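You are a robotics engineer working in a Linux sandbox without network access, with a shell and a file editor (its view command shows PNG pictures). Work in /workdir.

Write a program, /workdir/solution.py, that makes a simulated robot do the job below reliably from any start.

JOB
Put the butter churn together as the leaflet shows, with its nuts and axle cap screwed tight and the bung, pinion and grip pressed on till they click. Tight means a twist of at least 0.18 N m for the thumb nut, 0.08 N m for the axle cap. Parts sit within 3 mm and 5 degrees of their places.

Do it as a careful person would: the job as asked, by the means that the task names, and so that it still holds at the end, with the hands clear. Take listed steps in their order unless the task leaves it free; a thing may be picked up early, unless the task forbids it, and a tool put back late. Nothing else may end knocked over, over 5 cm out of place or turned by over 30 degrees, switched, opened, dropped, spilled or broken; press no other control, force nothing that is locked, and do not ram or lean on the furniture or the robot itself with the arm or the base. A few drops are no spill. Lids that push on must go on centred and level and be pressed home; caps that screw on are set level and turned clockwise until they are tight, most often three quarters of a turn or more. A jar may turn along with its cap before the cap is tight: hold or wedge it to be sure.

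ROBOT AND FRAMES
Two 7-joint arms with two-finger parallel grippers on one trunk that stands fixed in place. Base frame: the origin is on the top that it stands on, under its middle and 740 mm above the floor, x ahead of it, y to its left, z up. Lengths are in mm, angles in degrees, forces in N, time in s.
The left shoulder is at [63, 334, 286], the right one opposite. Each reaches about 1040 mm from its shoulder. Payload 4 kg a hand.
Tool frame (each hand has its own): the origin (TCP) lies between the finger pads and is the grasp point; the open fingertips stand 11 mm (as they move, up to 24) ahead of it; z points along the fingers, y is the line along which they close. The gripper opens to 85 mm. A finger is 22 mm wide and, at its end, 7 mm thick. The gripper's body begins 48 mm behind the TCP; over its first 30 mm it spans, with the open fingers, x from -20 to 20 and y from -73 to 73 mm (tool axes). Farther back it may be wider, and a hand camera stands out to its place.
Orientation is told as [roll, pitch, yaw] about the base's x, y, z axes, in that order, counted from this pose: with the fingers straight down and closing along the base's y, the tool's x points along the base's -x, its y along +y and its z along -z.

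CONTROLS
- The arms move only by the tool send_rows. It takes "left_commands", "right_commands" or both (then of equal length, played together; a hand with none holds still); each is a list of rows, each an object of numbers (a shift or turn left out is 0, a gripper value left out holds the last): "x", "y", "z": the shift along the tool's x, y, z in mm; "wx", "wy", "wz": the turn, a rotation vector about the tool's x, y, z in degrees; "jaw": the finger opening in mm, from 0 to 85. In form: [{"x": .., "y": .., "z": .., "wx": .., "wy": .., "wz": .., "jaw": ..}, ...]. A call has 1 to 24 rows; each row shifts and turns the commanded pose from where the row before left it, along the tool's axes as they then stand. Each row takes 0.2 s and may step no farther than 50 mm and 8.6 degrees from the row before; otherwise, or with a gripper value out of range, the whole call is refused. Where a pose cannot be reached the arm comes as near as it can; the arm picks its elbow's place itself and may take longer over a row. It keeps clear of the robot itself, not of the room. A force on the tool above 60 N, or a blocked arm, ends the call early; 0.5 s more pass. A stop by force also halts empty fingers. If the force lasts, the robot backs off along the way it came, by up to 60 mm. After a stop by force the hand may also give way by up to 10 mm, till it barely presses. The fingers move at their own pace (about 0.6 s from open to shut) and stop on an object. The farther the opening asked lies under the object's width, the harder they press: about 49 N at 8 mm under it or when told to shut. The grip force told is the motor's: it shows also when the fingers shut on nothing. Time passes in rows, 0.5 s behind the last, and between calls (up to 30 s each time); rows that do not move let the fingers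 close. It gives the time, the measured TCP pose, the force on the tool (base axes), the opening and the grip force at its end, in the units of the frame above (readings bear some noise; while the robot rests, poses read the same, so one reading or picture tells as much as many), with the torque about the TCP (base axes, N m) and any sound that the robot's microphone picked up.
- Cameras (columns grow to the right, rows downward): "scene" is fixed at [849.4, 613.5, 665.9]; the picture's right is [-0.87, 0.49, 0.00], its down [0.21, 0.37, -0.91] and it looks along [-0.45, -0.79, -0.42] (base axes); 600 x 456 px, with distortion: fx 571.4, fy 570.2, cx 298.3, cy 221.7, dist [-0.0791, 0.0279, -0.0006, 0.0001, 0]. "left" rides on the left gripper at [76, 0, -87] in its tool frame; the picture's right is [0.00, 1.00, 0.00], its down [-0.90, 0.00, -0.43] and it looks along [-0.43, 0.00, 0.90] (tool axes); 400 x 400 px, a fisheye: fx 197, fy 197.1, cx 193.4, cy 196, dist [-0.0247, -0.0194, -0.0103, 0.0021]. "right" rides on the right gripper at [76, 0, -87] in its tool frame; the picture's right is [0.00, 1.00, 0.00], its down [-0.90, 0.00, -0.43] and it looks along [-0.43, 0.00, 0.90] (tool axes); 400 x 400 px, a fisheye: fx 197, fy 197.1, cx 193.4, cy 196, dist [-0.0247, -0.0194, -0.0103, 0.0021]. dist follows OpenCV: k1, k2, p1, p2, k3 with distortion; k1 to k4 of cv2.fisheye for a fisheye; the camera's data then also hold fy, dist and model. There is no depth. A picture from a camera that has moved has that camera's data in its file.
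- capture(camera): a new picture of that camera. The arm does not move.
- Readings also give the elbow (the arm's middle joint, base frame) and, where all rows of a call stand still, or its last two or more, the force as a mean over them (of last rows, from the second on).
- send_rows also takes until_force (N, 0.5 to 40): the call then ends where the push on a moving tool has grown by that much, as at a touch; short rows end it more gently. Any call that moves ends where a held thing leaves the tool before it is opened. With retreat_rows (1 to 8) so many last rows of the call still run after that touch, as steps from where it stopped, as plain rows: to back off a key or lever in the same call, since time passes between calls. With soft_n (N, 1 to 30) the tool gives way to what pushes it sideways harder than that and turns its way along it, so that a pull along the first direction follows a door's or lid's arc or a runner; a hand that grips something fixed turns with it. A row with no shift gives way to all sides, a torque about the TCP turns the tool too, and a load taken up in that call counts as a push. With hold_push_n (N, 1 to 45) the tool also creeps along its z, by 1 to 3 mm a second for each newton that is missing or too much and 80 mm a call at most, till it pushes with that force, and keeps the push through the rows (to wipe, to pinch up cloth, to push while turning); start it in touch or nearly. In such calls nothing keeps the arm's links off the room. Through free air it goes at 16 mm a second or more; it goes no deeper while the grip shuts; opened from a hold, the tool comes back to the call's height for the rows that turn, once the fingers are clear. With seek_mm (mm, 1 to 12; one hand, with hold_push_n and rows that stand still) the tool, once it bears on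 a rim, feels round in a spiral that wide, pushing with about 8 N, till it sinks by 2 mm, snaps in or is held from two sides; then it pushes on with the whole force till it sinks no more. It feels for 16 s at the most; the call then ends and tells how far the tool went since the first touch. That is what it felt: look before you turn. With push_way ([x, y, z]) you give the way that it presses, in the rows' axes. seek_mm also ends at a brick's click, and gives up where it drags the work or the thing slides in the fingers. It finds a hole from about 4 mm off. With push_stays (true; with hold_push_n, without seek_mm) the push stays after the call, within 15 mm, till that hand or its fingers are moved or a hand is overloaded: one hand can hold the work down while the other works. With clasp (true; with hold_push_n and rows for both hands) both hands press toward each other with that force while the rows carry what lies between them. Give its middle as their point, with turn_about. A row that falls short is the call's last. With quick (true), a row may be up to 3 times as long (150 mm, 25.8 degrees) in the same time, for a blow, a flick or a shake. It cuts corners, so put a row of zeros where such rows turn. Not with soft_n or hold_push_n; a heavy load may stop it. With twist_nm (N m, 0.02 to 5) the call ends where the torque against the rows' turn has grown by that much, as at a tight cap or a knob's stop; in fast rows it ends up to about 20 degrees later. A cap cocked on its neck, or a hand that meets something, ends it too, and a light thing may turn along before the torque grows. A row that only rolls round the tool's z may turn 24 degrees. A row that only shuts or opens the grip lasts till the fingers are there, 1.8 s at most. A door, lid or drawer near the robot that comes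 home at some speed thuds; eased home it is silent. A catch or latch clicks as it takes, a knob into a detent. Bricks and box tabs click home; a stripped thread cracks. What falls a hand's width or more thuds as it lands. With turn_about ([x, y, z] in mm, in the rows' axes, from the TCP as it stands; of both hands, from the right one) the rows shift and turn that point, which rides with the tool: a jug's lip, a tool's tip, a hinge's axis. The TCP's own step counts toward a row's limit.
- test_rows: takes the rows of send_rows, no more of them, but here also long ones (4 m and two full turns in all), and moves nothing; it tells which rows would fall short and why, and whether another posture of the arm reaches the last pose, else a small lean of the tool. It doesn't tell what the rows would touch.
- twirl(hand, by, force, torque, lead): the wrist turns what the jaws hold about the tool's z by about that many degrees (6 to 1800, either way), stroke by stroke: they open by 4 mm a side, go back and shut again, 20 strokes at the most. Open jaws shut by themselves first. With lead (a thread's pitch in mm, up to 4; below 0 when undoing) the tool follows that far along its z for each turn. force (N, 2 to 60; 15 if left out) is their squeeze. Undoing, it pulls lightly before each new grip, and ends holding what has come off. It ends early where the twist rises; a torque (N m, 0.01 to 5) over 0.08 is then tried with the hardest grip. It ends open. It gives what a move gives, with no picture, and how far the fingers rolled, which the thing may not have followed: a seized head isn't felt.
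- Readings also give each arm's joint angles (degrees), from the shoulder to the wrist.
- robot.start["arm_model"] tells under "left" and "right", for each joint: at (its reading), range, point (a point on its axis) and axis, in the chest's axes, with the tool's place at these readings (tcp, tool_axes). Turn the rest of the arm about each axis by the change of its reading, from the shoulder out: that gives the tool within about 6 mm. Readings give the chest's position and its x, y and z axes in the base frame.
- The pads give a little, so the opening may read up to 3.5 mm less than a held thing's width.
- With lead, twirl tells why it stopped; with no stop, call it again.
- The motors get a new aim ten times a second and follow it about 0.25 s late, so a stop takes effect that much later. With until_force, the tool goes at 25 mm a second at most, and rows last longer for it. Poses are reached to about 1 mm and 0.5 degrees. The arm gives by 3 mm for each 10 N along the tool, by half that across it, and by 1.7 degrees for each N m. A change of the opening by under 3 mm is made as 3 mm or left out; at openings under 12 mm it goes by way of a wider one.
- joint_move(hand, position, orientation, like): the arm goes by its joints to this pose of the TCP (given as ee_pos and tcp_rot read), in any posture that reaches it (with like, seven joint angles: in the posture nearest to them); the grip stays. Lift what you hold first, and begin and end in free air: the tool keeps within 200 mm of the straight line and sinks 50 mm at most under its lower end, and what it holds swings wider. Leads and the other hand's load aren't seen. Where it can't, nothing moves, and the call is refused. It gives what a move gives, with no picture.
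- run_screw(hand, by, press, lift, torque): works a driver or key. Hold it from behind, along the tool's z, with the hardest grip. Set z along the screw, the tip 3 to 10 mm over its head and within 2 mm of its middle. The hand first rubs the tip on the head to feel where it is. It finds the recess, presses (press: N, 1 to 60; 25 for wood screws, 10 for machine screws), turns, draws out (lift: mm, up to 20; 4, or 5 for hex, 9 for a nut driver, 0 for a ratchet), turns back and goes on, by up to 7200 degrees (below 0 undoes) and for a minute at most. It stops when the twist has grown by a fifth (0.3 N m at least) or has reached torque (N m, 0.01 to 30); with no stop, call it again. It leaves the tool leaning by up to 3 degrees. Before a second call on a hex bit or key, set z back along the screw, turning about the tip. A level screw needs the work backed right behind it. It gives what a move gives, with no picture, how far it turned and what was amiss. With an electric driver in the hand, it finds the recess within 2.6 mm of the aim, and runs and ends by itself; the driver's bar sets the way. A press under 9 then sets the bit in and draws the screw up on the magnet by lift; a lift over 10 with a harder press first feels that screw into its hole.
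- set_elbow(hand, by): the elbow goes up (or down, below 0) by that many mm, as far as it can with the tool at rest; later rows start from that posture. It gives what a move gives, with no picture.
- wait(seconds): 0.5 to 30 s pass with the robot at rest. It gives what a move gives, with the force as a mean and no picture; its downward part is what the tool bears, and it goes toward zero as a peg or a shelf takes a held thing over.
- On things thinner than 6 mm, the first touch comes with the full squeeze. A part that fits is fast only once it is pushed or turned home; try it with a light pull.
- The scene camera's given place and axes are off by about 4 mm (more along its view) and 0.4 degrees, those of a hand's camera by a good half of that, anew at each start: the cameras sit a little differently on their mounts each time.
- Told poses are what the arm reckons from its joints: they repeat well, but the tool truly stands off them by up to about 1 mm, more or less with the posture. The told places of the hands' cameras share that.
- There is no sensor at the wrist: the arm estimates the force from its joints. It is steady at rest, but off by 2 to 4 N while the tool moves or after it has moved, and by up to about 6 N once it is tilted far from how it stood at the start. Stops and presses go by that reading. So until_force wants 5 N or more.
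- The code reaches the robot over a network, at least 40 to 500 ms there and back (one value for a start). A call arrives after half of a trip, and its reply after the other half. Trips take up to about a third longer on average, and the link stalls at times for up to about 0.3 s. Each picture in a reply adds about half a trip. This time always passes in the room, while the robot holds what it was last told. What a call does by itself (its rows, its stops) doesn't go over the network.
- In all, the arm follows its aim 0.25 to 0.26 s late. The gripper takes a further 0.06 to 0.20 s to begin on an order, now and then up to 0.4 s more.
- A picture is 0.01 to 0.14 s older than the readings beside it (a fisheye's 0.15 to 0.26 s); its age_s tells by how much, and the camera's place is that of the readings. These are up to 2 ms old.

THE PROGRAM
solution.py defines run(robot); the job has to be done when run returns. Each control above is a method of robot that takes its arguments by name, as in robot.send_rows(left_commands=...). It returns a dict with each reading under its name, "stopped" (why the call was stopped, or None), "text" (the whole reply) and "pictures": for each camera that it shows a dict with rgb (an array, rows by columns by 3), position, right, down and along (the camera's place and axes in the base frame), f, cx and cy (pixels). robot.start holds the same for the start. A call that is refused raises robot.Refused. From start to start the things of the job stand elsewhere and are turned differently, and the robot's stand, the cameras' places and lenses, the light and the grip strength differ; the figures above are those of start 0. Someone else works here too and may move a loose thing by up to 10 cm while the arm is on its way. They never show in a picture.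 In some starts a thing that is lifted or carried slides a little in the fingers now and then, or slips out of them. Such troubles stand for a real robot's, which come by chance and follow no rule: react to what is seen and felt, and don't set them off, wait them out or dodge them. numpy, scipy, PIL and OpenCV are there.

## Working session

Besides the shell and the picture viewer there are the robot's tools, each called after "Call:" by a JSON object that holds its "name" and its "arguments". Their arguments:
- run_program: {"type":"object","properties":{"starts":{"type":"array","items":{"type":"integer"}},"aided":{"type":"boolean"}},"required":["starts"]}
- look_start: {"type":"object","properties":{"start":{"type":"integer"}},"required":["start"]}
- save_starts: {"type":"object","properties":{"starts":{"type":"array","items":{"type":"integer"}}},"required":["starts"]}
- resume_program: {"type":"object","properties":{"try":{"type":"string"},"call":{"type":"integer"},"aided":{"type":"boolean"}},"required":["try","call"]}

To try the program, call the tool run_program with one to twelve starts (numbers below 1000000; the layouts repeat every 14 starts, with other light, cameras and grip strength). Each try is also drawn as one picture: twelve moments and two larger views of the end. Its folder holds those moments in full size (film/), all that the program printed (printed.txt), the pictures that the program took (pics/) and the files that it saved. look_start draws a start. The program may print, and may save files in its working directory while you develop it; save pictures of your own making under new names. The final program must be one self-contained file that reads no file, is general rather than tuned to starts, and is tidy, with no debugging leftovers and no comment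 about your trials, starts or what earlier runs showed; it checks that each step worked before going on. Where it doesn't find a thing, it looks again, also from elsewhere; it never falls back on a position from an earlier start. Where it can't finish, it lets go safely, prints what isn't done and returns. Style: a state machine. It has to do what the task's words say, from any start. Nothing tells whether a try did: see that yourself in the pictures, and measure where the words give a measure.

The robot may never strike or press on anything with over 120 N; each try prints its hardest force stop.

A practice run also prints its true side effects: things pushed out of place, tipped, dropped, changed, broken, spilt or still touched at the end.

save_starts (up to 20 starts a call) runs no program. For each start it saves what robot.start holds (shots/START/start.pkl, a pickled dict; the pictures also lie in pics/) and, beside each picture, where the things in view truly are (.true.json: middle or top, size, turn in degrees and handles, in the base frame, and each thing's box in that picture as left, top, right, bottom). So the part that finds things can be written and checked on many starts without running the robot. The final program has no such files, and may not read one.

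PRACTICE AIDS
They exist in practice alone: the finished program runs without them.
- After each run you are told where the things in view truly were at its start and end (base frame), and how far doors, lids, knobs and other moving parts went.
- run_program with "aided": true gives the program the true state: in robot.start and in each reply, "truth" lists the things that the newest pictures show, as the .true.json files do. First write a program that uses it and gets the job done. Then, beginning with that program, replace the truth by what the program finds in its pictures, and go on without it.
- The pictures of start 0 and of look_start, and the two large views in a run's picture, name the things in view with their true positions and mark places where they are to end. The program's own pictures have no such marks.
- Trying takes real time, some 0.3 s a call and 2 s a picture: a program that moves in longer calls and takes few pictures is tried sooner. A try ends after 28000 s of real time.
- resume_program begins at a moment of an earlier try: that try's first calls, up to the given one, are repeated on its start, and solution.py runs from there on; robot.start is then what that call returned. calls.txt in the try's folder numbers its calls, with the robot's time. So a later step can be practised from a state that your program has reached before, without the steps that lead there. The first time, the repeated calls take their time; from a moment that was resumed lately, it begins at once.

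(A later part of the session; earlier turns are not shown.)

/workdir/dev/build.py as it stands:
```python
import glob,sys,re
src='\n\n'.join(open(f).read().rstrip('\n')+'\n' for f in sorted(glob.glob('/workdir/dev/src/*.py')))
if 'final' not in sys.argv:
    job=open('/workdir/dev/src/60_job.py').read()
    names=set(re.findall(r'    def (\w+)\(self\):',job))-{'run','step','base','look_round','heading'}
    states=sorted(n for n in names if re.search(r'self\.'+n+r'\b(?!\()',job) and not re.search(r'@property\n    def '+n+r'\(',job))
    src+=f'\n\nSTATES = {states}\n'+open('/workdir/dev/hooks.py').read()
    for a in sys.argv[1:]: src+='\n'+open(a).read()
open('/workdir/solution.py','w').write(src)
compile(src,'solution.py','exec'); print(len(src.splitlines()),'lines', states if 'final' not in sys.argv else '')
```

```bash
cd /workdir; python3 dev/build.py final; awk 'length>120' solution.py; python3 -m pyflakes solution.py 2>/dev/null | head; grep -n "truth\|open(\|_log\|debug" solution.py; cp solution.py dev/final_b.py; cp -r dev/src dev/src_final_b; df -h /workdir | tail -1; du -sh runs; cat dev/src/10_shapes.py
```

```text
1753 lines 
/dev/vda        252G  4.7G   77G   6% /
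3.0G	runs
# ---------------------------------------------------------------- shapes

@dataclass(frozen=True)
class Drum:
    """An upright cylinder with chamfered ends. `shows` names the edges that a picture can be trusted to show:
    the t(op)'s outline, the near edge of its f(ace), the b(ottom), the s(ides) and the mouth of its h(ole)."""
    radius: float
    low: float
    high: float
    x: float = 0.0
    y: float = 0.0
    bore: float = 0.0
    chamfer: float = 0.0
    shows: str = "tfbsh"
    opaque: bool = True

    def shifted(self, x, y, z):
        return replace(self, x=self.x + x, y=self.y + y, low=self.low + z, high=self.high + z)

    def edges(self, eye, pace):
        """Points on the edges seen from `eye`, their directions, and their outward directions."""
        centre = np.array([self.x, self.y, 0.0])
        found = []
        circles = {"t": (self.radius, self.high - self.chamfer), "f": (self.radius - self.chamfer, self.high),
                   "b": (self.radius, self.low + self.chamfer), "h": (self.bore, self.high)}
        for name, (radius, z) in circles.items():
            if name in self.shows and radius:
                angles = np.linspace(0, 2 * np.pi, max(8, int(2 * np.pi * radius / pace)), endpoint=False)
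                out = np.c_[np.cos(angles), np.sin(angles), 0 * angles]
                if name in "tf":
                    out = out[(out @ (eye - centre) > self.radius) == (name == "f")]
                found.append((centre + radius * out + z * UP, np.cross(UP, out), -out if name == "h" else out))
        distance = span(eye, centre)
        if "s" in self.shows and distance > 1.5 * self.radius:
            length = self.high - self.low - 2 * self.chamfer
            count = max(1, int(length * distance / np.linalg.norm(eye - centre - self.high * UP) / pace))
            heights = self.low + self.chamfer + length * (np.arange(count) + 0.5) / count
            for side in (-1, 1):
                out = unit(bearing(eye - centre) + side * np.degrees(np.arccos(self.radius / distance)))
                points = centre + self.radius * out + np.outer(heights, UP)
                found.append((points, np.tile(UP, (count, 1)), np.tile(out, (count, 1))))
        return found

    def crossing(self, starts, ways):
        """Where the lines starts + t * ways enter and leave the footprint."""
        offset = starts[:, :2] - (self.x, self.y)
        a = np.maximum((ways[:, :2] ** 2).sum(1), 1e-9)
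        b = (offset * ways[:, :2]).sum(1)
        root = np.sqrt(np.maximum(b * b - a * ((offset ** 2).sum(1) - (self.radius - 0.3) ** 2), 0))
        return (-b - root) / a, (-b + root) / a

    def outside(self, points):
        """How far the points lie outside the footprint."""
        return np.hypot(points[:, 0] - self.x, points[:, 1] - self.y) - self.radius


@dataclass(frozen=True)
class Block:
    """An upright prism over a convex polygon (counterclockwise) with rounded corners."""
    corners: tuple
    low: float
    high: float
    rounding: float = 0.0
    shows: str = "tb"
    opaque: bool = True

    def shifted(self, x, y, z):
        corners = tuple((a + x, b + y) for a, b in self.corners)
        return replace(self, corners=corners, low=self.low + z, high=self.high + z)

    def sides(self):
        starts = np.array([level(corner) for corner in self.corners])
        ways = np.roll(starts, -1, axis=0) - starts
        lengths = np.linalg.norm(ways, axis=1)
        return starts, ways / lengths[:, None], np.cross(ways / lengths[:, None], UP), lengths

    def edges(self, eye, pace):
        found = []
        for start, way, out, length in zip(*self.sides()):
            steps = np.arange(self.rounding + pace / 2, length - self.rounding, pace)
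            for name, z in (("t", self.high), ("b", self.low)):
                if name in self.shows and len(steps):
                    points = start + np.outer(steps, way) + z * UP
                    found.append((points, np.tile(way, (len(steps), 1)), np.tile(out, (len(steps), 1))))
        return found

    def crossing(self, starts, ways):
        corners, _, outs, _ = self.sides()
        depth = (corners * outs).sum(1) - 0.3 - starts @ outs.T
        rate = ways @ outs.T + 1e-9
        return np.where(rate < 0, depth / rate, -np.inf).max(1), np.where(rate > 0, depth / rate, np.inf).min(1)

    def outside(self, points):
        corners, _, outs, _ = self.sides()
        return (points @ outs.T - (corners * outs).sum(1)).max(1)


def bar(start, end, width, low, high, **more):
    start, end = level(start), level(end)
    side = unit(bearing(end - start) + 90) * width / 2
    return Block(tuple(tuple(p[:2]) for p in (start - side, end - side, end + side, start + side)), low, high, **more)


# Each part's origin is the middle of its foot, and its x axis points to the churn's front.
REAR_ROD, LEFT_ROD, RIGHT_ROD = (-65.6, 0.0), (35.7, 62.1), (35.7, -62.1)
FILLER, CRANK_PIN = (30.0, 0.0), (0.0, 34.0)
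RACK_PILLARS = ((-14.8, -79.4), (-14.8, -27.4), (-14.8, 24.6))
RACK_DASHER = (0.0, 76.6)
PLATE = ((66, -84), (66, 84), (10.7, 84), (-86.5, 27), (-86.5, -27), (10.7, -84))

SHAPES = {
    "base": (Block(PLATE, 2.5, 18.2, rounding=12), Drum(3.85, 20, 192, *REAR_ROD, chamfer=0.8, shows="ts"),
             *(Drum(3.85, 20, 163, *rod, chamfer=0.4, shows="ts") for rod in (LEFT_ROD, RIGHT_ROD))),
    "rack": (bar((0, -104.3), (0, 104.3), 90, 0, 9.5, rounding=2),),
    "jar": (Drum(48, 0, 95, opaque=False),),
    "dasher": (Drum(3.8, 70, 149, chamfer=1, shows="ts"), Drum(35, 15, 70, shows="", opaque=False)),
    "lid": (Drum(51.2, 8, 11), Drum(11.9, 11, 25, bore=4.4, chamfer=0.5, shows="tfsh"),
            Drum(10.9, 11, 19.8, *FILLER, bore=7.3, shows="tfh")),
    "bung": (Drum(10.3, 9, 17, chamfer=0.4),),
    "pillar": (Drum(8.85, 0, 120, bore=4.4, shows="tfsh"),),
    "bridge": (Drum(14.5, 0, 11, bore=7.5), Drum(11.8, 0, 18.7, *REAR_ROD, bore=4.3),
               *(Drum(12, 0, 10, *rod, bore=4.4) for rod in (LEFT_ROD, RIGHT_ROD)),
               *(bar((0, 0), rod, 16, 0, 9.5, rounding=14) for rod in (REAR_ROD, LEFT_ROD, RIGHT_ROD))),
    "bush": (Drum(10.9, 12.5, 18, bore=3.7),),
    "nut": (Drum(13.4, 4, 14, bore=4.1, chamfer=0.6),),
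    "pinion": (Drum(9.7, 10, 23, chamfer=1.5, shows="tfs"), Drum(12.7, 0, 10, shows="tf"),
               Drum(17, 0, 10, shows="", opaque=False)),
    "wheel": (Drum(47, 0, 9, shows="tf"), Drum(10.6, 9, 17, bore=4.2, shows="tfsh"),
              Drum(3.2, 9, 24, *CRANK_PIN, shows="tfs"), Drum(51.5, 0, 9, shows="", opaque=False)),
    "cap": (Drum(11.7, -0.7, 19, chamfer=2),),
    "grip": (Drum(10.1, 27, 33, shows="ts"), Drum(6.9, 0, 16, shows="bs"), Drum(7, 16, 40, shows="t")),
}

# The parts that can fall over, as they look from any side (the widest drum first), and the tilts at which they lie.
HOLLOW = Drum(4.2, 0, 0, shows="b", opaque=False)
WHOLE = {
    "bung": (Drum(10.3, 9, 17), Drum(7.2, 3, 9, shows="s"), Drum(5.8, 0, 3, shows="b")),
    "pillar": (Drum(8.85, 0, 120, bore=4.4), HOLLOW),
    "bush": (Drum(10.9, 12.5, 18, bore=3.9), Drum(7.3, 1, 12.5, shows="bs"), HOLLOW),
    "nut": (Drum(13.6, 4, 14, bore=4.1), Drum(8, 0, 4, shows="bs"), HOLLOW),
    "pinion": (Drum(16.5, 0, 10), Drum(9.7, 10, 23, shows="tfs"), HOLLOW),
    "cap": (Drum(11.7, 0, 18), HOLLOW),
    "grip": (Drum(10.1, 25, 35, shows="s"), Drum(6.9, 0, 16, shows="bs"), Drum(7, 16, 40, shows="t")),
}
TILTS = {"bung": (62, 90, 180), "pillar": (90,), "bush": (68, 90, 180), "nut": (90, 180), "pinion": (90, 123, 180),
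         "cap": (90, 180), "grip": (83, 180)}


@dataclass(eq=False)
class Body:
    """A part, and where it is believed to be."""
    kind: str
    origin: np.ndarray
    axes: np.ndarray
    solids: tuple

    @property
    def yaw(self):
        return wrap(bearing(self.axes[:, 1]) - 90)

    @property
    def tilt(self):
        return float(np.degrees(np.arccos(np.clip(self.axes[2, 2], -1, 1))))

    @property
    def length(self):
        return max(solid.high for solid in self.solids)

    @property
    def top(self):
        return self.origin[2] + self.length

    @property
    def middle(self):
        return self.at((0, 0), self.length / 2)

    @property
    def lowest(self):
        """The height of the lowest point of a round part."""
        return min(self.at((0, 0), z)[2] - drum.radius * np.sin(np.radians(self.tilt))
                   for drum in self.solids for z in (drum.low, drum.high))

    def at(self, spot, z=0.0):
        return self.origin + self.axes @ level(spot, z)

    def local(self, points):
        return (points - self.origin) @ self.axes

    def hides(self, points, eye):
        starts = self.local(points)
        ways = self.local(eye) - starts
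        rise = np.where(abs(ways[:, 2]) < 1e-6, 1e-6, ways[:, 2])
        hidden = np.zeros(len(points), bool)
        for solid in self.solids:
            if solid.opaque:
                enter, leave = solid.crossing(starts, ways)
                under = (solid.low + 0.3 - starts[:, 2]) / rise
                over = (solid.high - 0.3 - getattr(solid, "chamfer", 0) - starts[:, 2]) / rise
                enter = np.maximum(np.maximum(enter, np.minimum(under, over)), 0)
                hidden |= enter + 1e-4 < np.minimum(np.minimum(leave, np.maximum(under, over)), 1)
        return hidden

    def clearance(self, points):
        """How far each point lies beside or above the part."""
        points = self.local(points)
        return np.min([np.maximum(solid.outside(points), points[:, 2] - solid.high) for solid in self.solids], axis=0)


def radius_of(kind):
    """The radius of a circle about a part's origin that holds all of it."""
    return max(np.hypot(solid.x, solid.y) + solid.radius if isinstance(solid, Drum)
               else np.linalg.norm(solid.corners, axis=1).max() for solid in SHAPES[kind])


def standing(kind, origin, yaw=0.0):
    return Body(kind, np.array(origin, float), turn(0, 0, yaw), SHAPES[kind])


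def resting(kind, support, tilt, yaw):
    """A part that rests with its middle over a point, tipped toward its yaw."""
    body = Body(kind, np.zeros(3), turn(0, 0, yaw) @ turn(0, tilt, 0), WHOLE[kind])
    body.origin = support - level(body.middle, body.lowest)
    return body
```

```bash
cd /workdir; cat dev/src/20_sight.py dev/src/30_search.py
```

```text
# ---------------------------------------------------------------- pictures

PALM_ROW = 308


def fingertip(opening):
    """How far the fingertips stand ahead of the TCP."""
    return float(np.sqrt(56.9 ** 2 - (opening / 2 - 5.5) ** 2) - 32.2)


def box(x, y, z):
    return np.array(list(itertools.product(x, y, z)), float)


class Sight:
    """A picture of a hand camera. `mount` corrects the camera's told place and axes (mm and degrees, own axes)."""

    def __init__(self, picture, tool_origin, tool_axes, opening, mount):
        self.picture, self.mount, self.shares = picture, mount, None
        self.tool_origin, self.tool_axes = tool_origin, tool_axes
        self.rgb = picture["rgb"].astype(np.float32)
        grey = self.rgb @ np.float32([0.3, 0.59, 0.11])
        self.tones = np.dstack([grey, 1.5 * (self.rgb[..., 0] - grey), 1.5 * (self.rgb[..., 2] - grey)])
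        self.told_axes = Rotation.from_matrix(np.array([picture[k] for k in ("right", "down", "along")]).T).as_matrix()
        self.clear = self.unmasked(opening)

    def unmasked(self, opening):
        """1 where the picture shows the room, 0 outside the lens's circle and on the gripper."""
        height, width = self.rgb.shape[:2]
        clear = np.zeros((height, width), np.uint8)
        cv2.circle(clear, (round(self.picture["cx"]), round(self.picture["cy"])), int(self.picture["f"]), 1, -1)
        clear[:2] = clear[:, :2] = clear[:, -2:] = clear[PALM_ROW:] = 0
        tip, half = fingertip(opening), opening / 2
        for side, border in ((-1, 0), (1, width)):
            pad = box((-9.5, 9.5), (half, half + 7), (tip - 38, tip - 0.5))
            back = np.vstack([box((6,), (half, half + 9), (tip - 19,)), box((7,), (half, half + 15), (tip - 38,))])
            knuckle = np.array([(7, half + 1, tip - 38), (-9.5, half, tip - 38), (19, half / 2 + 1, -55)])
            pad, back, knuckle = (self.pixels(self.tool_origin + (piece * (1, side, 1)) @ self.tool_axes.T)
                                  for piece in (pad, back, knuckle))
            for outline in (pad, back, np.vstack([knuckle, (border, knuckle[0, 1] - 4), (border, height)])):
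                cv2.fillConvexPoly(clear, cv2.convexHull(outline.round().astype(np.int32)), 0)
        return cv2.erode(clear, np.ones((3, 3), np.uint8)).astype(np.float32)

    @property
    def eye(self):
        return np.asarray(self.picture["position"]) + self.told_axes @ self.mount[:3]

    @property
    def axes(self):
        return self.told_axes @ turn(*self.mount[3:])

    def pixels(self, points):
        local = (points - self.eye) @ self.axes
        aside = np.maximum(np.hypot(local[..., 0], local[..., 1]), 1e-9)
        angle = np.arctan2(aside, local[..., 2])
        bent = np.minimum(angle, 1.3) ** 2
        scale = angle * np.polyval([*self.picture["dist"][::-1], 1], bent) / aside
        return np.stack([self.picture["f"] * local[..., 0] * scale + self.picture["cx"],
                         self.picture["fy"] * local[..., 1] * scale + self.picture["cy"]], axis=-1)

    @staticmethod
    def sample(image, pixels):
        pixels = pixels.astype(np.float32)
        return cv2.remap(image, pixels[..., 0], pixels[..., 1], cv2.INTER_LINEAR)


# ---------------------------------------------------------------- measuring by outlines

PROFILE_STEP = 0.5
FREEDOMS = ("x", "y", "z", "roll", "pitch", "yaw", "swell")


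class Edges:
    """The edges that a body should show in a picture, and how much the picture changes across each of them."""

    def __init__(self, sight, body, scene, reach):
        eye = sight.eye
        pace = 2.0 * np.linalg.norm(eye - body.at((0, 0), body.length)) / sight.picture["f"]
        found = [edge for solid in body.solids for edge in solid.edges(body.local(eye), pace)]
        points, ways, outs = (np.vstack(column) @ body.axes.T for column in zip(*found))
        points += body.origin
        pixels = sight.pixels(points)
        slopes = np.stack([(sight.pixels(points + 0.1 * axis) - pixels) / 0.1 for axis in np.eye(3)], axis=-1)
        along = np.einsum("nij,nj->ni", slopes, ways)
        along /= np.linalg.norm(along, axis=1, keepdims=True) + 1e-9
        across = along[:, ::-1] * (1, -1)
        keep = sight.sample(sight.clear, pixels[:, None] + across[:, None] * np.array([[-1.5], [1.5]])).min(1) > 0.9
        for other in {body, *scene}:
            keep &= ~other.hides(points, eye)
        self.points, self.pixels, self.across = points[keep], pixels[keep], across[keep]
        pull = np.einsum("nij,ni->nj", slopes[keep], self.across)
        degree = np.pi / 180
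        self.by_body = np.c_[pull, np.cross(self.points - body.origin, pull) * degree, (pull * outs[keep]).sum(1)]
        self.by_mount = -np.c_[pull @ sight.axes, np.cross(self.points - eye, pull) @ sight.axes * degree]
        self.offsets = np.arange(-reach - 3, reach + 3.01, PROFILE_STEP)
        self.strength = np.zeros((0, len(self.offsets)))
        if keep.any():
            line = self.pixels[:, None] + self.across[:, None] * self.offsets[:, None]
            tones = np.mean([sight.sample(sight.tones, line + along[keep][:, None] * k) for k in (-0.8, 0, 0.8)], 0)
            change = ndimage.gaussian_filter1d(tones, 0.7 / PROFILE_STEP, axis=1, order=1) / PROFILE_STEP
            self.strength = np.linalg.norm(change, axis=2) * sight.sample(sight.clear, line)

    def crests(self):
        """For each place on each profile, whether an edge is there, how sure that is, and its exact offset."""
        before, here, after = self.strength[:, :-2], self.strength[:, 1:-1], self.strength[:, 2:]
        crest = (here > before) & (here >= after)
        shift = 0.5 * (after - before) / np.maximum(2 * here - before - after, 1e-6)
        return crest * here ** 2 / (here ** 2 + 25), self.offsets[1:-1] + PROFILE_STEP * np.clip(shift, -0.5, 0.5)


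def nudge(body, change):
    body.origin = body.origin + change[:3]
    body.axes = turn(*change[3:6]) @ body.axes


def sweep(sights, body, scene, ranges, frame=np.eye(3)):
    """Moves the body to where its edges match best, on a grid of (reach, step) for each named freedom."""
    grid = np.array(list(itertools.product(*(np.arange(-r, r + 1e-6, s) for r, s in ranges.values()))))
    changes = grid @ directions(ranges, frame).T
    scores = np.zeros(len(changes))
    for sight in sights:
        edges = Edges(sight, body, scene, 24)
        sure = ndimage.gaussian_filter1d(edges.crests()[0], 0.9 / PROFILE_STEP, axis=1)
        places = np.rint((changes @ edges.by_body.T - edges.offsets[1]) / PROFILE_STEP).astype(int)
        scores += sure[np.arange(len(sure)), np.clip(places, 0, sure.shape[1] - 1)].sum(1)
    farness = ((grid / [r for r, _ in ranges.values()]) ** 2).sum(1)
    nudge(body, changes[np.argmax(scores * (1 - 0.05 * farness))])


def directions(names, frame):
    """The named freedoms of a frame as columns of shift, turn and swell in the base's axes."""
    whole = np.eye(7)
    whole[:3, :3] = whole[3:6, 3:6] = frame
    return whole[:, [FREEDOMS.index(name) for name in names]]


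def fit(sights, bodies, scene, frame=np.eye(3), mount_spread=None):
    """Fits the outlines of bodies ({body: {freedom: spread}}), and with mount_spread the camera's mount too.
    Returns, for each body, the share of its edges that the pictures show, and their number."""
    moves = [directions(spreads, frame) for spreads in bodies.values()]
    spread = np.array([s for spreads in bodies.values() for s in spreads.values()] + list(mount_spread or ()))
    ends = np.cumsum([0] + [len(spreads) for spreads in bodies.values()])
    total = np.zeros(len(spread))
    for width in (2.0, 1.0, 0.7):
        views = []
        for sight, (index, body) in itertools.product(sights, enumerate(bodies)):
            edges = Edges(sight, body, scene, 4)
            row = np.zeros((len(edges.points), len(spread)))
            row[:, ends[index]:ends[index + 1]] = edges.by_body @ moves[index]
            if mount_spread:
                row[:, -6:] = edges.by_mount
            swell = edges.by_body[:, 6] * (moves[index] @ total[ends[index]:ends[index + 1]])[6]
            sure, offset = edges.crests()
            views.append((row, sure, offset - swell[:, None], np.full(len(row), index)))
        rows, sures, offsets, owners = (np.concatenate(column) for column in zip(*views))
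        change = np.zeros(len(spread))
        for _ in range(6):
            likely = sures * np.exp(-0.5 * ((offsets - (rows @ change)[:, None]) / width) ** 2)
            weights = likely / (likely.sum(1, keepdims=True) + 0.25)
            change = np.linalg.solve((rows.T * weights.sum(1)) @ rows + np.diag(spread ** -2.0),
                                     rows.T @ (weights * offsets).sum(1) - total / spread ** 2)
        for index, body in enumerate(bodies):
            nudge(body, moves[index] @ change[ends[index]:ends[index + 1]])
        if mount_spread:
            sights[0].mount += change[-6:]
        total += change
    shown = likely.max(1, initial=0)
    return [(shown[owners == i].sum() / max((owners == i).sum(), 1), (owners == i).sum()) for i in range(len(bodies))]


# ---------------------------------------------------------------- finding by colour

# Colours as the middle and spread of (log red/green, log blue/green), counted from the table's own colour.
COLOURS = {
    "table": (-0.01, 0.01, 0.03, 0.035), "cream": (0.105, -0.04, 0.035, 0.04), "pale": (0.14, -0.18, 0.05, 0.05),
    "wood": (0.28, -0.26, 0.07, 0.1), "brass": (0.29, -0.75, 0.1, 0.22), "red": (0.95, 0.04, 0.28, 0.1),
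    "blue": (-0.28, 0.55, 0.14, 0.17), "grey": (0.065, 0.1, 0.035, 0.04),
}
# For each part: its colour, the height at which that shows, and the turns to try.
LOOKS = {
    "base": ("cream", 18, range(-48, 49, 6)), "rack": ("wood", 10, range(-60, 61, 5)),
    "bridge": ("red", 9, range(-180, 180, 6)), "wheel": ("red", 9, (0,)), "lid": ("wood", 11, (0,)),
    "nut": ("brass", 11, (0,)), "pinion": ("steel", 13, (0,)), "cap": ("black", 11, (0,)),
    "grip": ("wood", 26, (0,)), "bung": ("blue", 12, (0,)), "bush": ("brass", 12, (0,)), "pillar": ("wood", 115, (0,)),
}
TABLE, OWN_TABLE = ((0, 460), (-735, 70)), ((0, 476), (-745, -15))
CELL = 2.0


def colour_shares(sight):
    """For each colour, how well each pixel has it."""
    logs = np.log(cv2.GaussianBlur(sight.rgb, (0, 0), 0.7) + 6)
    tints = np.dstack([logs[..., 0] - logs[..., 1], logs[..., 2] - logs[..., 1], logs[..., 1]])
    spots = sight.pixels(box(np.arange(100, 450, 7), np.arange(-720, 0, 7), (0,)))[None]
    tints -= np.median(sight.sample(tints, spots)[sight.sample(sight.clear, spots) > 0.9], axis=0)
    likely = {name: (1 + (((tints[..., 0] - u) / du) ** 2 + ((tints[..., 1] - v) / dv) ** 2) / 6) ** -4
              for name, (u, v, du, dv) in COLOURS.items()}
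    shares = {name: value / (sum(likely.values()) + 0.003) for name, value in likely.items()}
    shares["wood"] += shares["pale"]
    dark = np.clip((-0.25 - tints[..., 2]) / 0.25, 0, 1)
    shares["black"], shares["steel"] = shares["grey"] * dark, shares["grey"] * (1 - 0.8 * dark)
    return shares


def from_above(sights, points, read):
    """Blends what `read(sight, pixels)` gives for the points (rows, columns, 3), trusting steep views most.
    Also tells how well each point is in view, from 0 to 1."""
    total = weights = 0
    for sight in sights:
        pixels, rays = sight.pixels(points), sight.eye - points
        weight = sight.sample(sight.clear, pixels) * (rays[..., 2] / np.linalg.norm(rays, axis=2)).clip(0) ** 6
        total, weights = total + weight * read(sight, pixels), weights + weight
    return total / (weights + 0.01), np.minimum(weights * 20, 1)


def ground(area, border, z):
    xs, ys = (np.arange(low - border * CELL, high + border * CELL, CELL) for low, high in area)
    return box(xs, ys, (z,)).reshape(len(xs), len(ys), 3)


def peaks(scores, border, count=4):
    inner = scores[border:-border, border:-border]
    found = np.argwhere(inner == ndimage.maximum_filter(inner, 11)) + border
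    return sorted(map(tuple, found), key=lambda peak: -scores[peak])[:count]


def footprint(body, half):
    """How far each cell round the origin lies outside the shadow that a body casts straight down."""
    steps = np.arange(-half, half + 1) * CELL
    points = body.local(box(steps, steps, (body.middle[2],)))
    outside = [np.maximum(solid.outside(points), np.maximum(solid.low - points[:, 2], points[:, 2] - solid.high))
               if 45 < body.tilt < 135 else solid.outside(points) for solid in body.solids if solid.shows]
    return np.min(outside, axis=0).reshape(len(steps), -1)


def colour_maps(sights, colour, points, footprints):
    """For each footprint laid on each of the points, the share of a colour in it and in a band round it."""
    for sight in sights:
        sight.shares = sight.shares or colour_shares(sight)
    share, known = from_above(sights, points, lambda sight, pixels: sight.sample(sight.shares[colour], pixels))
    masks = [(np.float32(outside < -1), np.float32((outside > 5) & (outside < 11))) for outside in footprints]
    return [[cv2.filter2D(share * known, -1, mask) / cv2.filter2D(known, -1, mask).clip(0.6 * mask.sum())
             for mask in pair] for pair in masks]


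def outline_maps(sights, points, footprints):
    """For each footprint laid on each of the points, how well the edges in the pictures run along its outline."""
    def edge_ways(sight, pixels):
        slope = doubled_slope(cv2.GaussianBlur(sight.sample(sight.tones, pixels), (0, 0), 0.8))
        return slope.sum(2) / (abs(slope).sum(2) + 4)

    def doubled_slope(image):
        return (np.gradient(image, axis=0) + 1j * np.gradient(image, axis=1)) ** 2

    ways, _ = from_above(sights, points, edge_ways)
    rims = [doubled_slope(outside) * np.exp(-0.5 * ((outside + 1) / 2) ** 2) for outside in footprints]
    return [(cv2.filter2D(ways.real, -1, rim.real) + cv2.filter2D(ways.imag, -1, rim.imag)) / abs(rim).sum()
            for rim in rims]


def search(sights, kind, area=TABLE, foot=0.0, yaw=None):
    """The places in an area where a part's colour has the part's shape, as (score, body), best first."""
    if kind == "jar":
        return search_jar(sights, area, foot)
    colour, height, yaws = LOOKS[kind]
    yaws = yaws if yaw is None else (yaw,)
    border = int((radius_of(kind) + 12) / CELL)
    points = ground(area, border, foot + height)
    footprints = [footprint(standing(kind, np.zeros(3), tried), border) for tried in yaws]
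    scores = [inner - outer for inner, outer in colour_maps(sights, colour, points, footprints)]
    best, choice = np.max(scores, axis=0), np.argmax(scores, axis=0)
    found = [(best[peak], standing(kind, level(points[peak], foot), yaws[choice[peak]]))
             for peak in peaks(best, border)]
    if yaw is None and kind == "lid":
        for _, body in found:
            face_filler(sights, body)
    if yaw is None and kind == "bridge":  # Its arms are nearly alike: only its edges tell which is the short one.
        found = [(score, standing(kind, body.origin, body.yaw + third))
                 for score, body in found for third in (0, 120, -120)]
    return found


def search_jar(sights, area, foot):
    """The glass has little colour, so this looks for the circle of its rim."""
    jar = standing("jar", np.zeros(3))
    border = int((radius_of("jar") + 6) / CELL)
    points = ground(area, border, foot + jar.top)
    scores = 2 * outline_maps(sights, points, [footprint(jar, border)])[0]
    return [(scores[peak], standing("jar", level(points[peak], foot))) for peak in peaks(scores, border)]


def search_fallen(sights, kind, area, support):
    """Like search, for a part that may have fallen over. `support` gives the point on which it rests at a place."""
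    colour, height, _ = LOOKS[kind]
    border = int((resting(kind, np.zeros(3), 0, 0).length / 2 + 24) / CELL)
    found = []
    for tilt, yaws in ((0, (0,)), (90, range(0, 180, 5) if kind == "pillar" else range(0, 360, 30))):
        points = ground(area, border, 12 if tilt else height)
        footprints = [footprint(resting(kind, np.zeros(3), tilt, yaw), border) for yaw in yaws]
        colours = colour_maps(sights, colour, points, footprints)
        scores = [inner - outer for inner, outer in colours]
        if kind == "pillar":  # It may be on the rack, which has its colour.
            scores = [inner * outline for (inner, _), outline in zip(colours, outline_maps(sights, points, footprints))]
        best, choice = np.max(scores, axis=0), np.argmax(scores, axis=0)
        found += [(best[peak], resting(kind, support(points[peak]), tilt, yaws[choice[peak]]))
                  for peak in peaks(best, border, 8)]
    return sorted(found, key=lambda entry: -entry[0])


def round_mark(sights, body, centre, radii, read):
    """For each turn of a part, what the pictures show on circles round a point of it."""
    yaws = np.arange(-180, 180, 0.5)
    circles = np.array([centre + radius * unit(angle) for angle in range(0, 360, 30) for radius in radii])
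    points = body.origin + circles @ Rotation.from_euler("z", yaws[:, None], degrees=True).as_matrix().swapaxes(1, 2)
    values, known = from_above(sights, points.reshape(-1, len(radii), 3), read)
    return yaws, values.reshape(len(yaws), 12, -1), known.reshape(len(yaws), 12, -1)


def face_filler(sights, lid):
    """Turns the lid to where the edges of its filler neck show."""
    def roughness(sight, pixels):
        return np.linalg.norm(np.gradient(sight.sample(sight.tones, pixels), axis=1), axis=2)

    yaws, rough, _ = round_mark(sights, lid, level(FILLER, 19.8), np.arange(5.9, 13), roughness)
    lid.axes = turn(0, 0, yaws[np.argmax(np.sqrt(rough.sum(2)).sum(1))])


def face_pin(sights, wheel):
    """Turns the wheel to where the top of its crank pin shows pale against the red, if it shows."""
    def redness(sight, pixels):
        rgb = sight.sample(sight.rgb, pixels) + 6
        return np.log(rgb[..., 0] / rgb[..., 1])

    yaws, red, known = round_mark(sights, wheel, level(CRANK_PIN, 22), (1, 2, 4.5, 5.5), redness)
    contrast = ((red[..., 2:].mean(2) - red[..., :2].mean(2)) * known.min(2)).mean(1)
    if contrast.max() > 0.15:
        wheel.axes = turn(0, 0, yaws[np.argmax(contrast)])


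def measure(sights, body, scene, reach=8.0, rise=0.0):
    """Fits a standing part that is within `reach` sideways and `rise` upward of where it is believed to be.
    Returns the share of its edges that the pictures show."""
    ranges = {"x": (reach, reach / 8), "y": (reach, reach / 8), **({"z": (rise, 1)} if rise else {})}
    if body.kind in ("base", "rack", "bridge", "lid"):
        ranges["yaw"] = (6, 1.5)
    sweep(sights, body, scene, ranges)
    spreads = {name: limit / 2 for name, (limit, _) in ranges.items()}
    shown, count = fit(sights, {body: {**spreads, "swell": 0.2}}, scene)[0]
    if body.kind == "wheel":
        face_pin(sights, body)
    return shown if count >= 12 else 0.0


def measure_from(origins, sights, body, scene, reach, rise=0.0):
    """Like measure, from several places where the part may be. The one that fits best counts."""
    guesses = [replace(body, origin=origin) for origin in origins]
    shown = [measure(sights, guess, scene, reach, rise) for guess in guesses]
    best = guesses[np.argmax(shown)]
    body.origin, body.axes = best.origin, best.axes
    return max(shown)


def measure_fallen(sights, seen, scene, support):
    """Finds out which way up a part rests near where the search saw it. Returns the share of its edges that the
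    pictures show, and the part. A pillar may lie across other things."""
    kind, tried = seen.kind, []
    attitudes = [(tilt, yaw) for tilt in (0, *TILTS[kind]) for yaw in (range(0, 360, 20) if tilt % 180 else (0,))]
    guesses = [seen] if kind == "pillar" else [resting(kind, support(seen.middle), *attitude) for attitude in attitudes]
    for body in guesses:
        ranges, frame = {"x": (6, 0.75), "y": (6, 0.75)}, turn(0, 0, body.yaw)
        spreads = {"x": 2, "y": 2, "swell": 0.2, **({"yaw": 8} if 1 < body.tilt < 179 else {})}
        if kind == "pillar" and body.tilt:
            body.origin = body.origin + 6 * UP
            ranges = {"x": (9, 3), "y": (9, 1.5), "z": (18, 3), "pitch": (12, 2), "yaw": (6, 1.5)}
            spreads.update(x=4, z=4, pitch=3)
        sweep(sights, body, scene, ranges, frame)
        shown, count = fit(sights, {body: spreads}, scene, frame)[0]
        tried.append(((shown - 0.3) * count, shown if count >= 24 else 0.0, body))
    return max(tried, key=lambda entry: entry[0])[1:]
```

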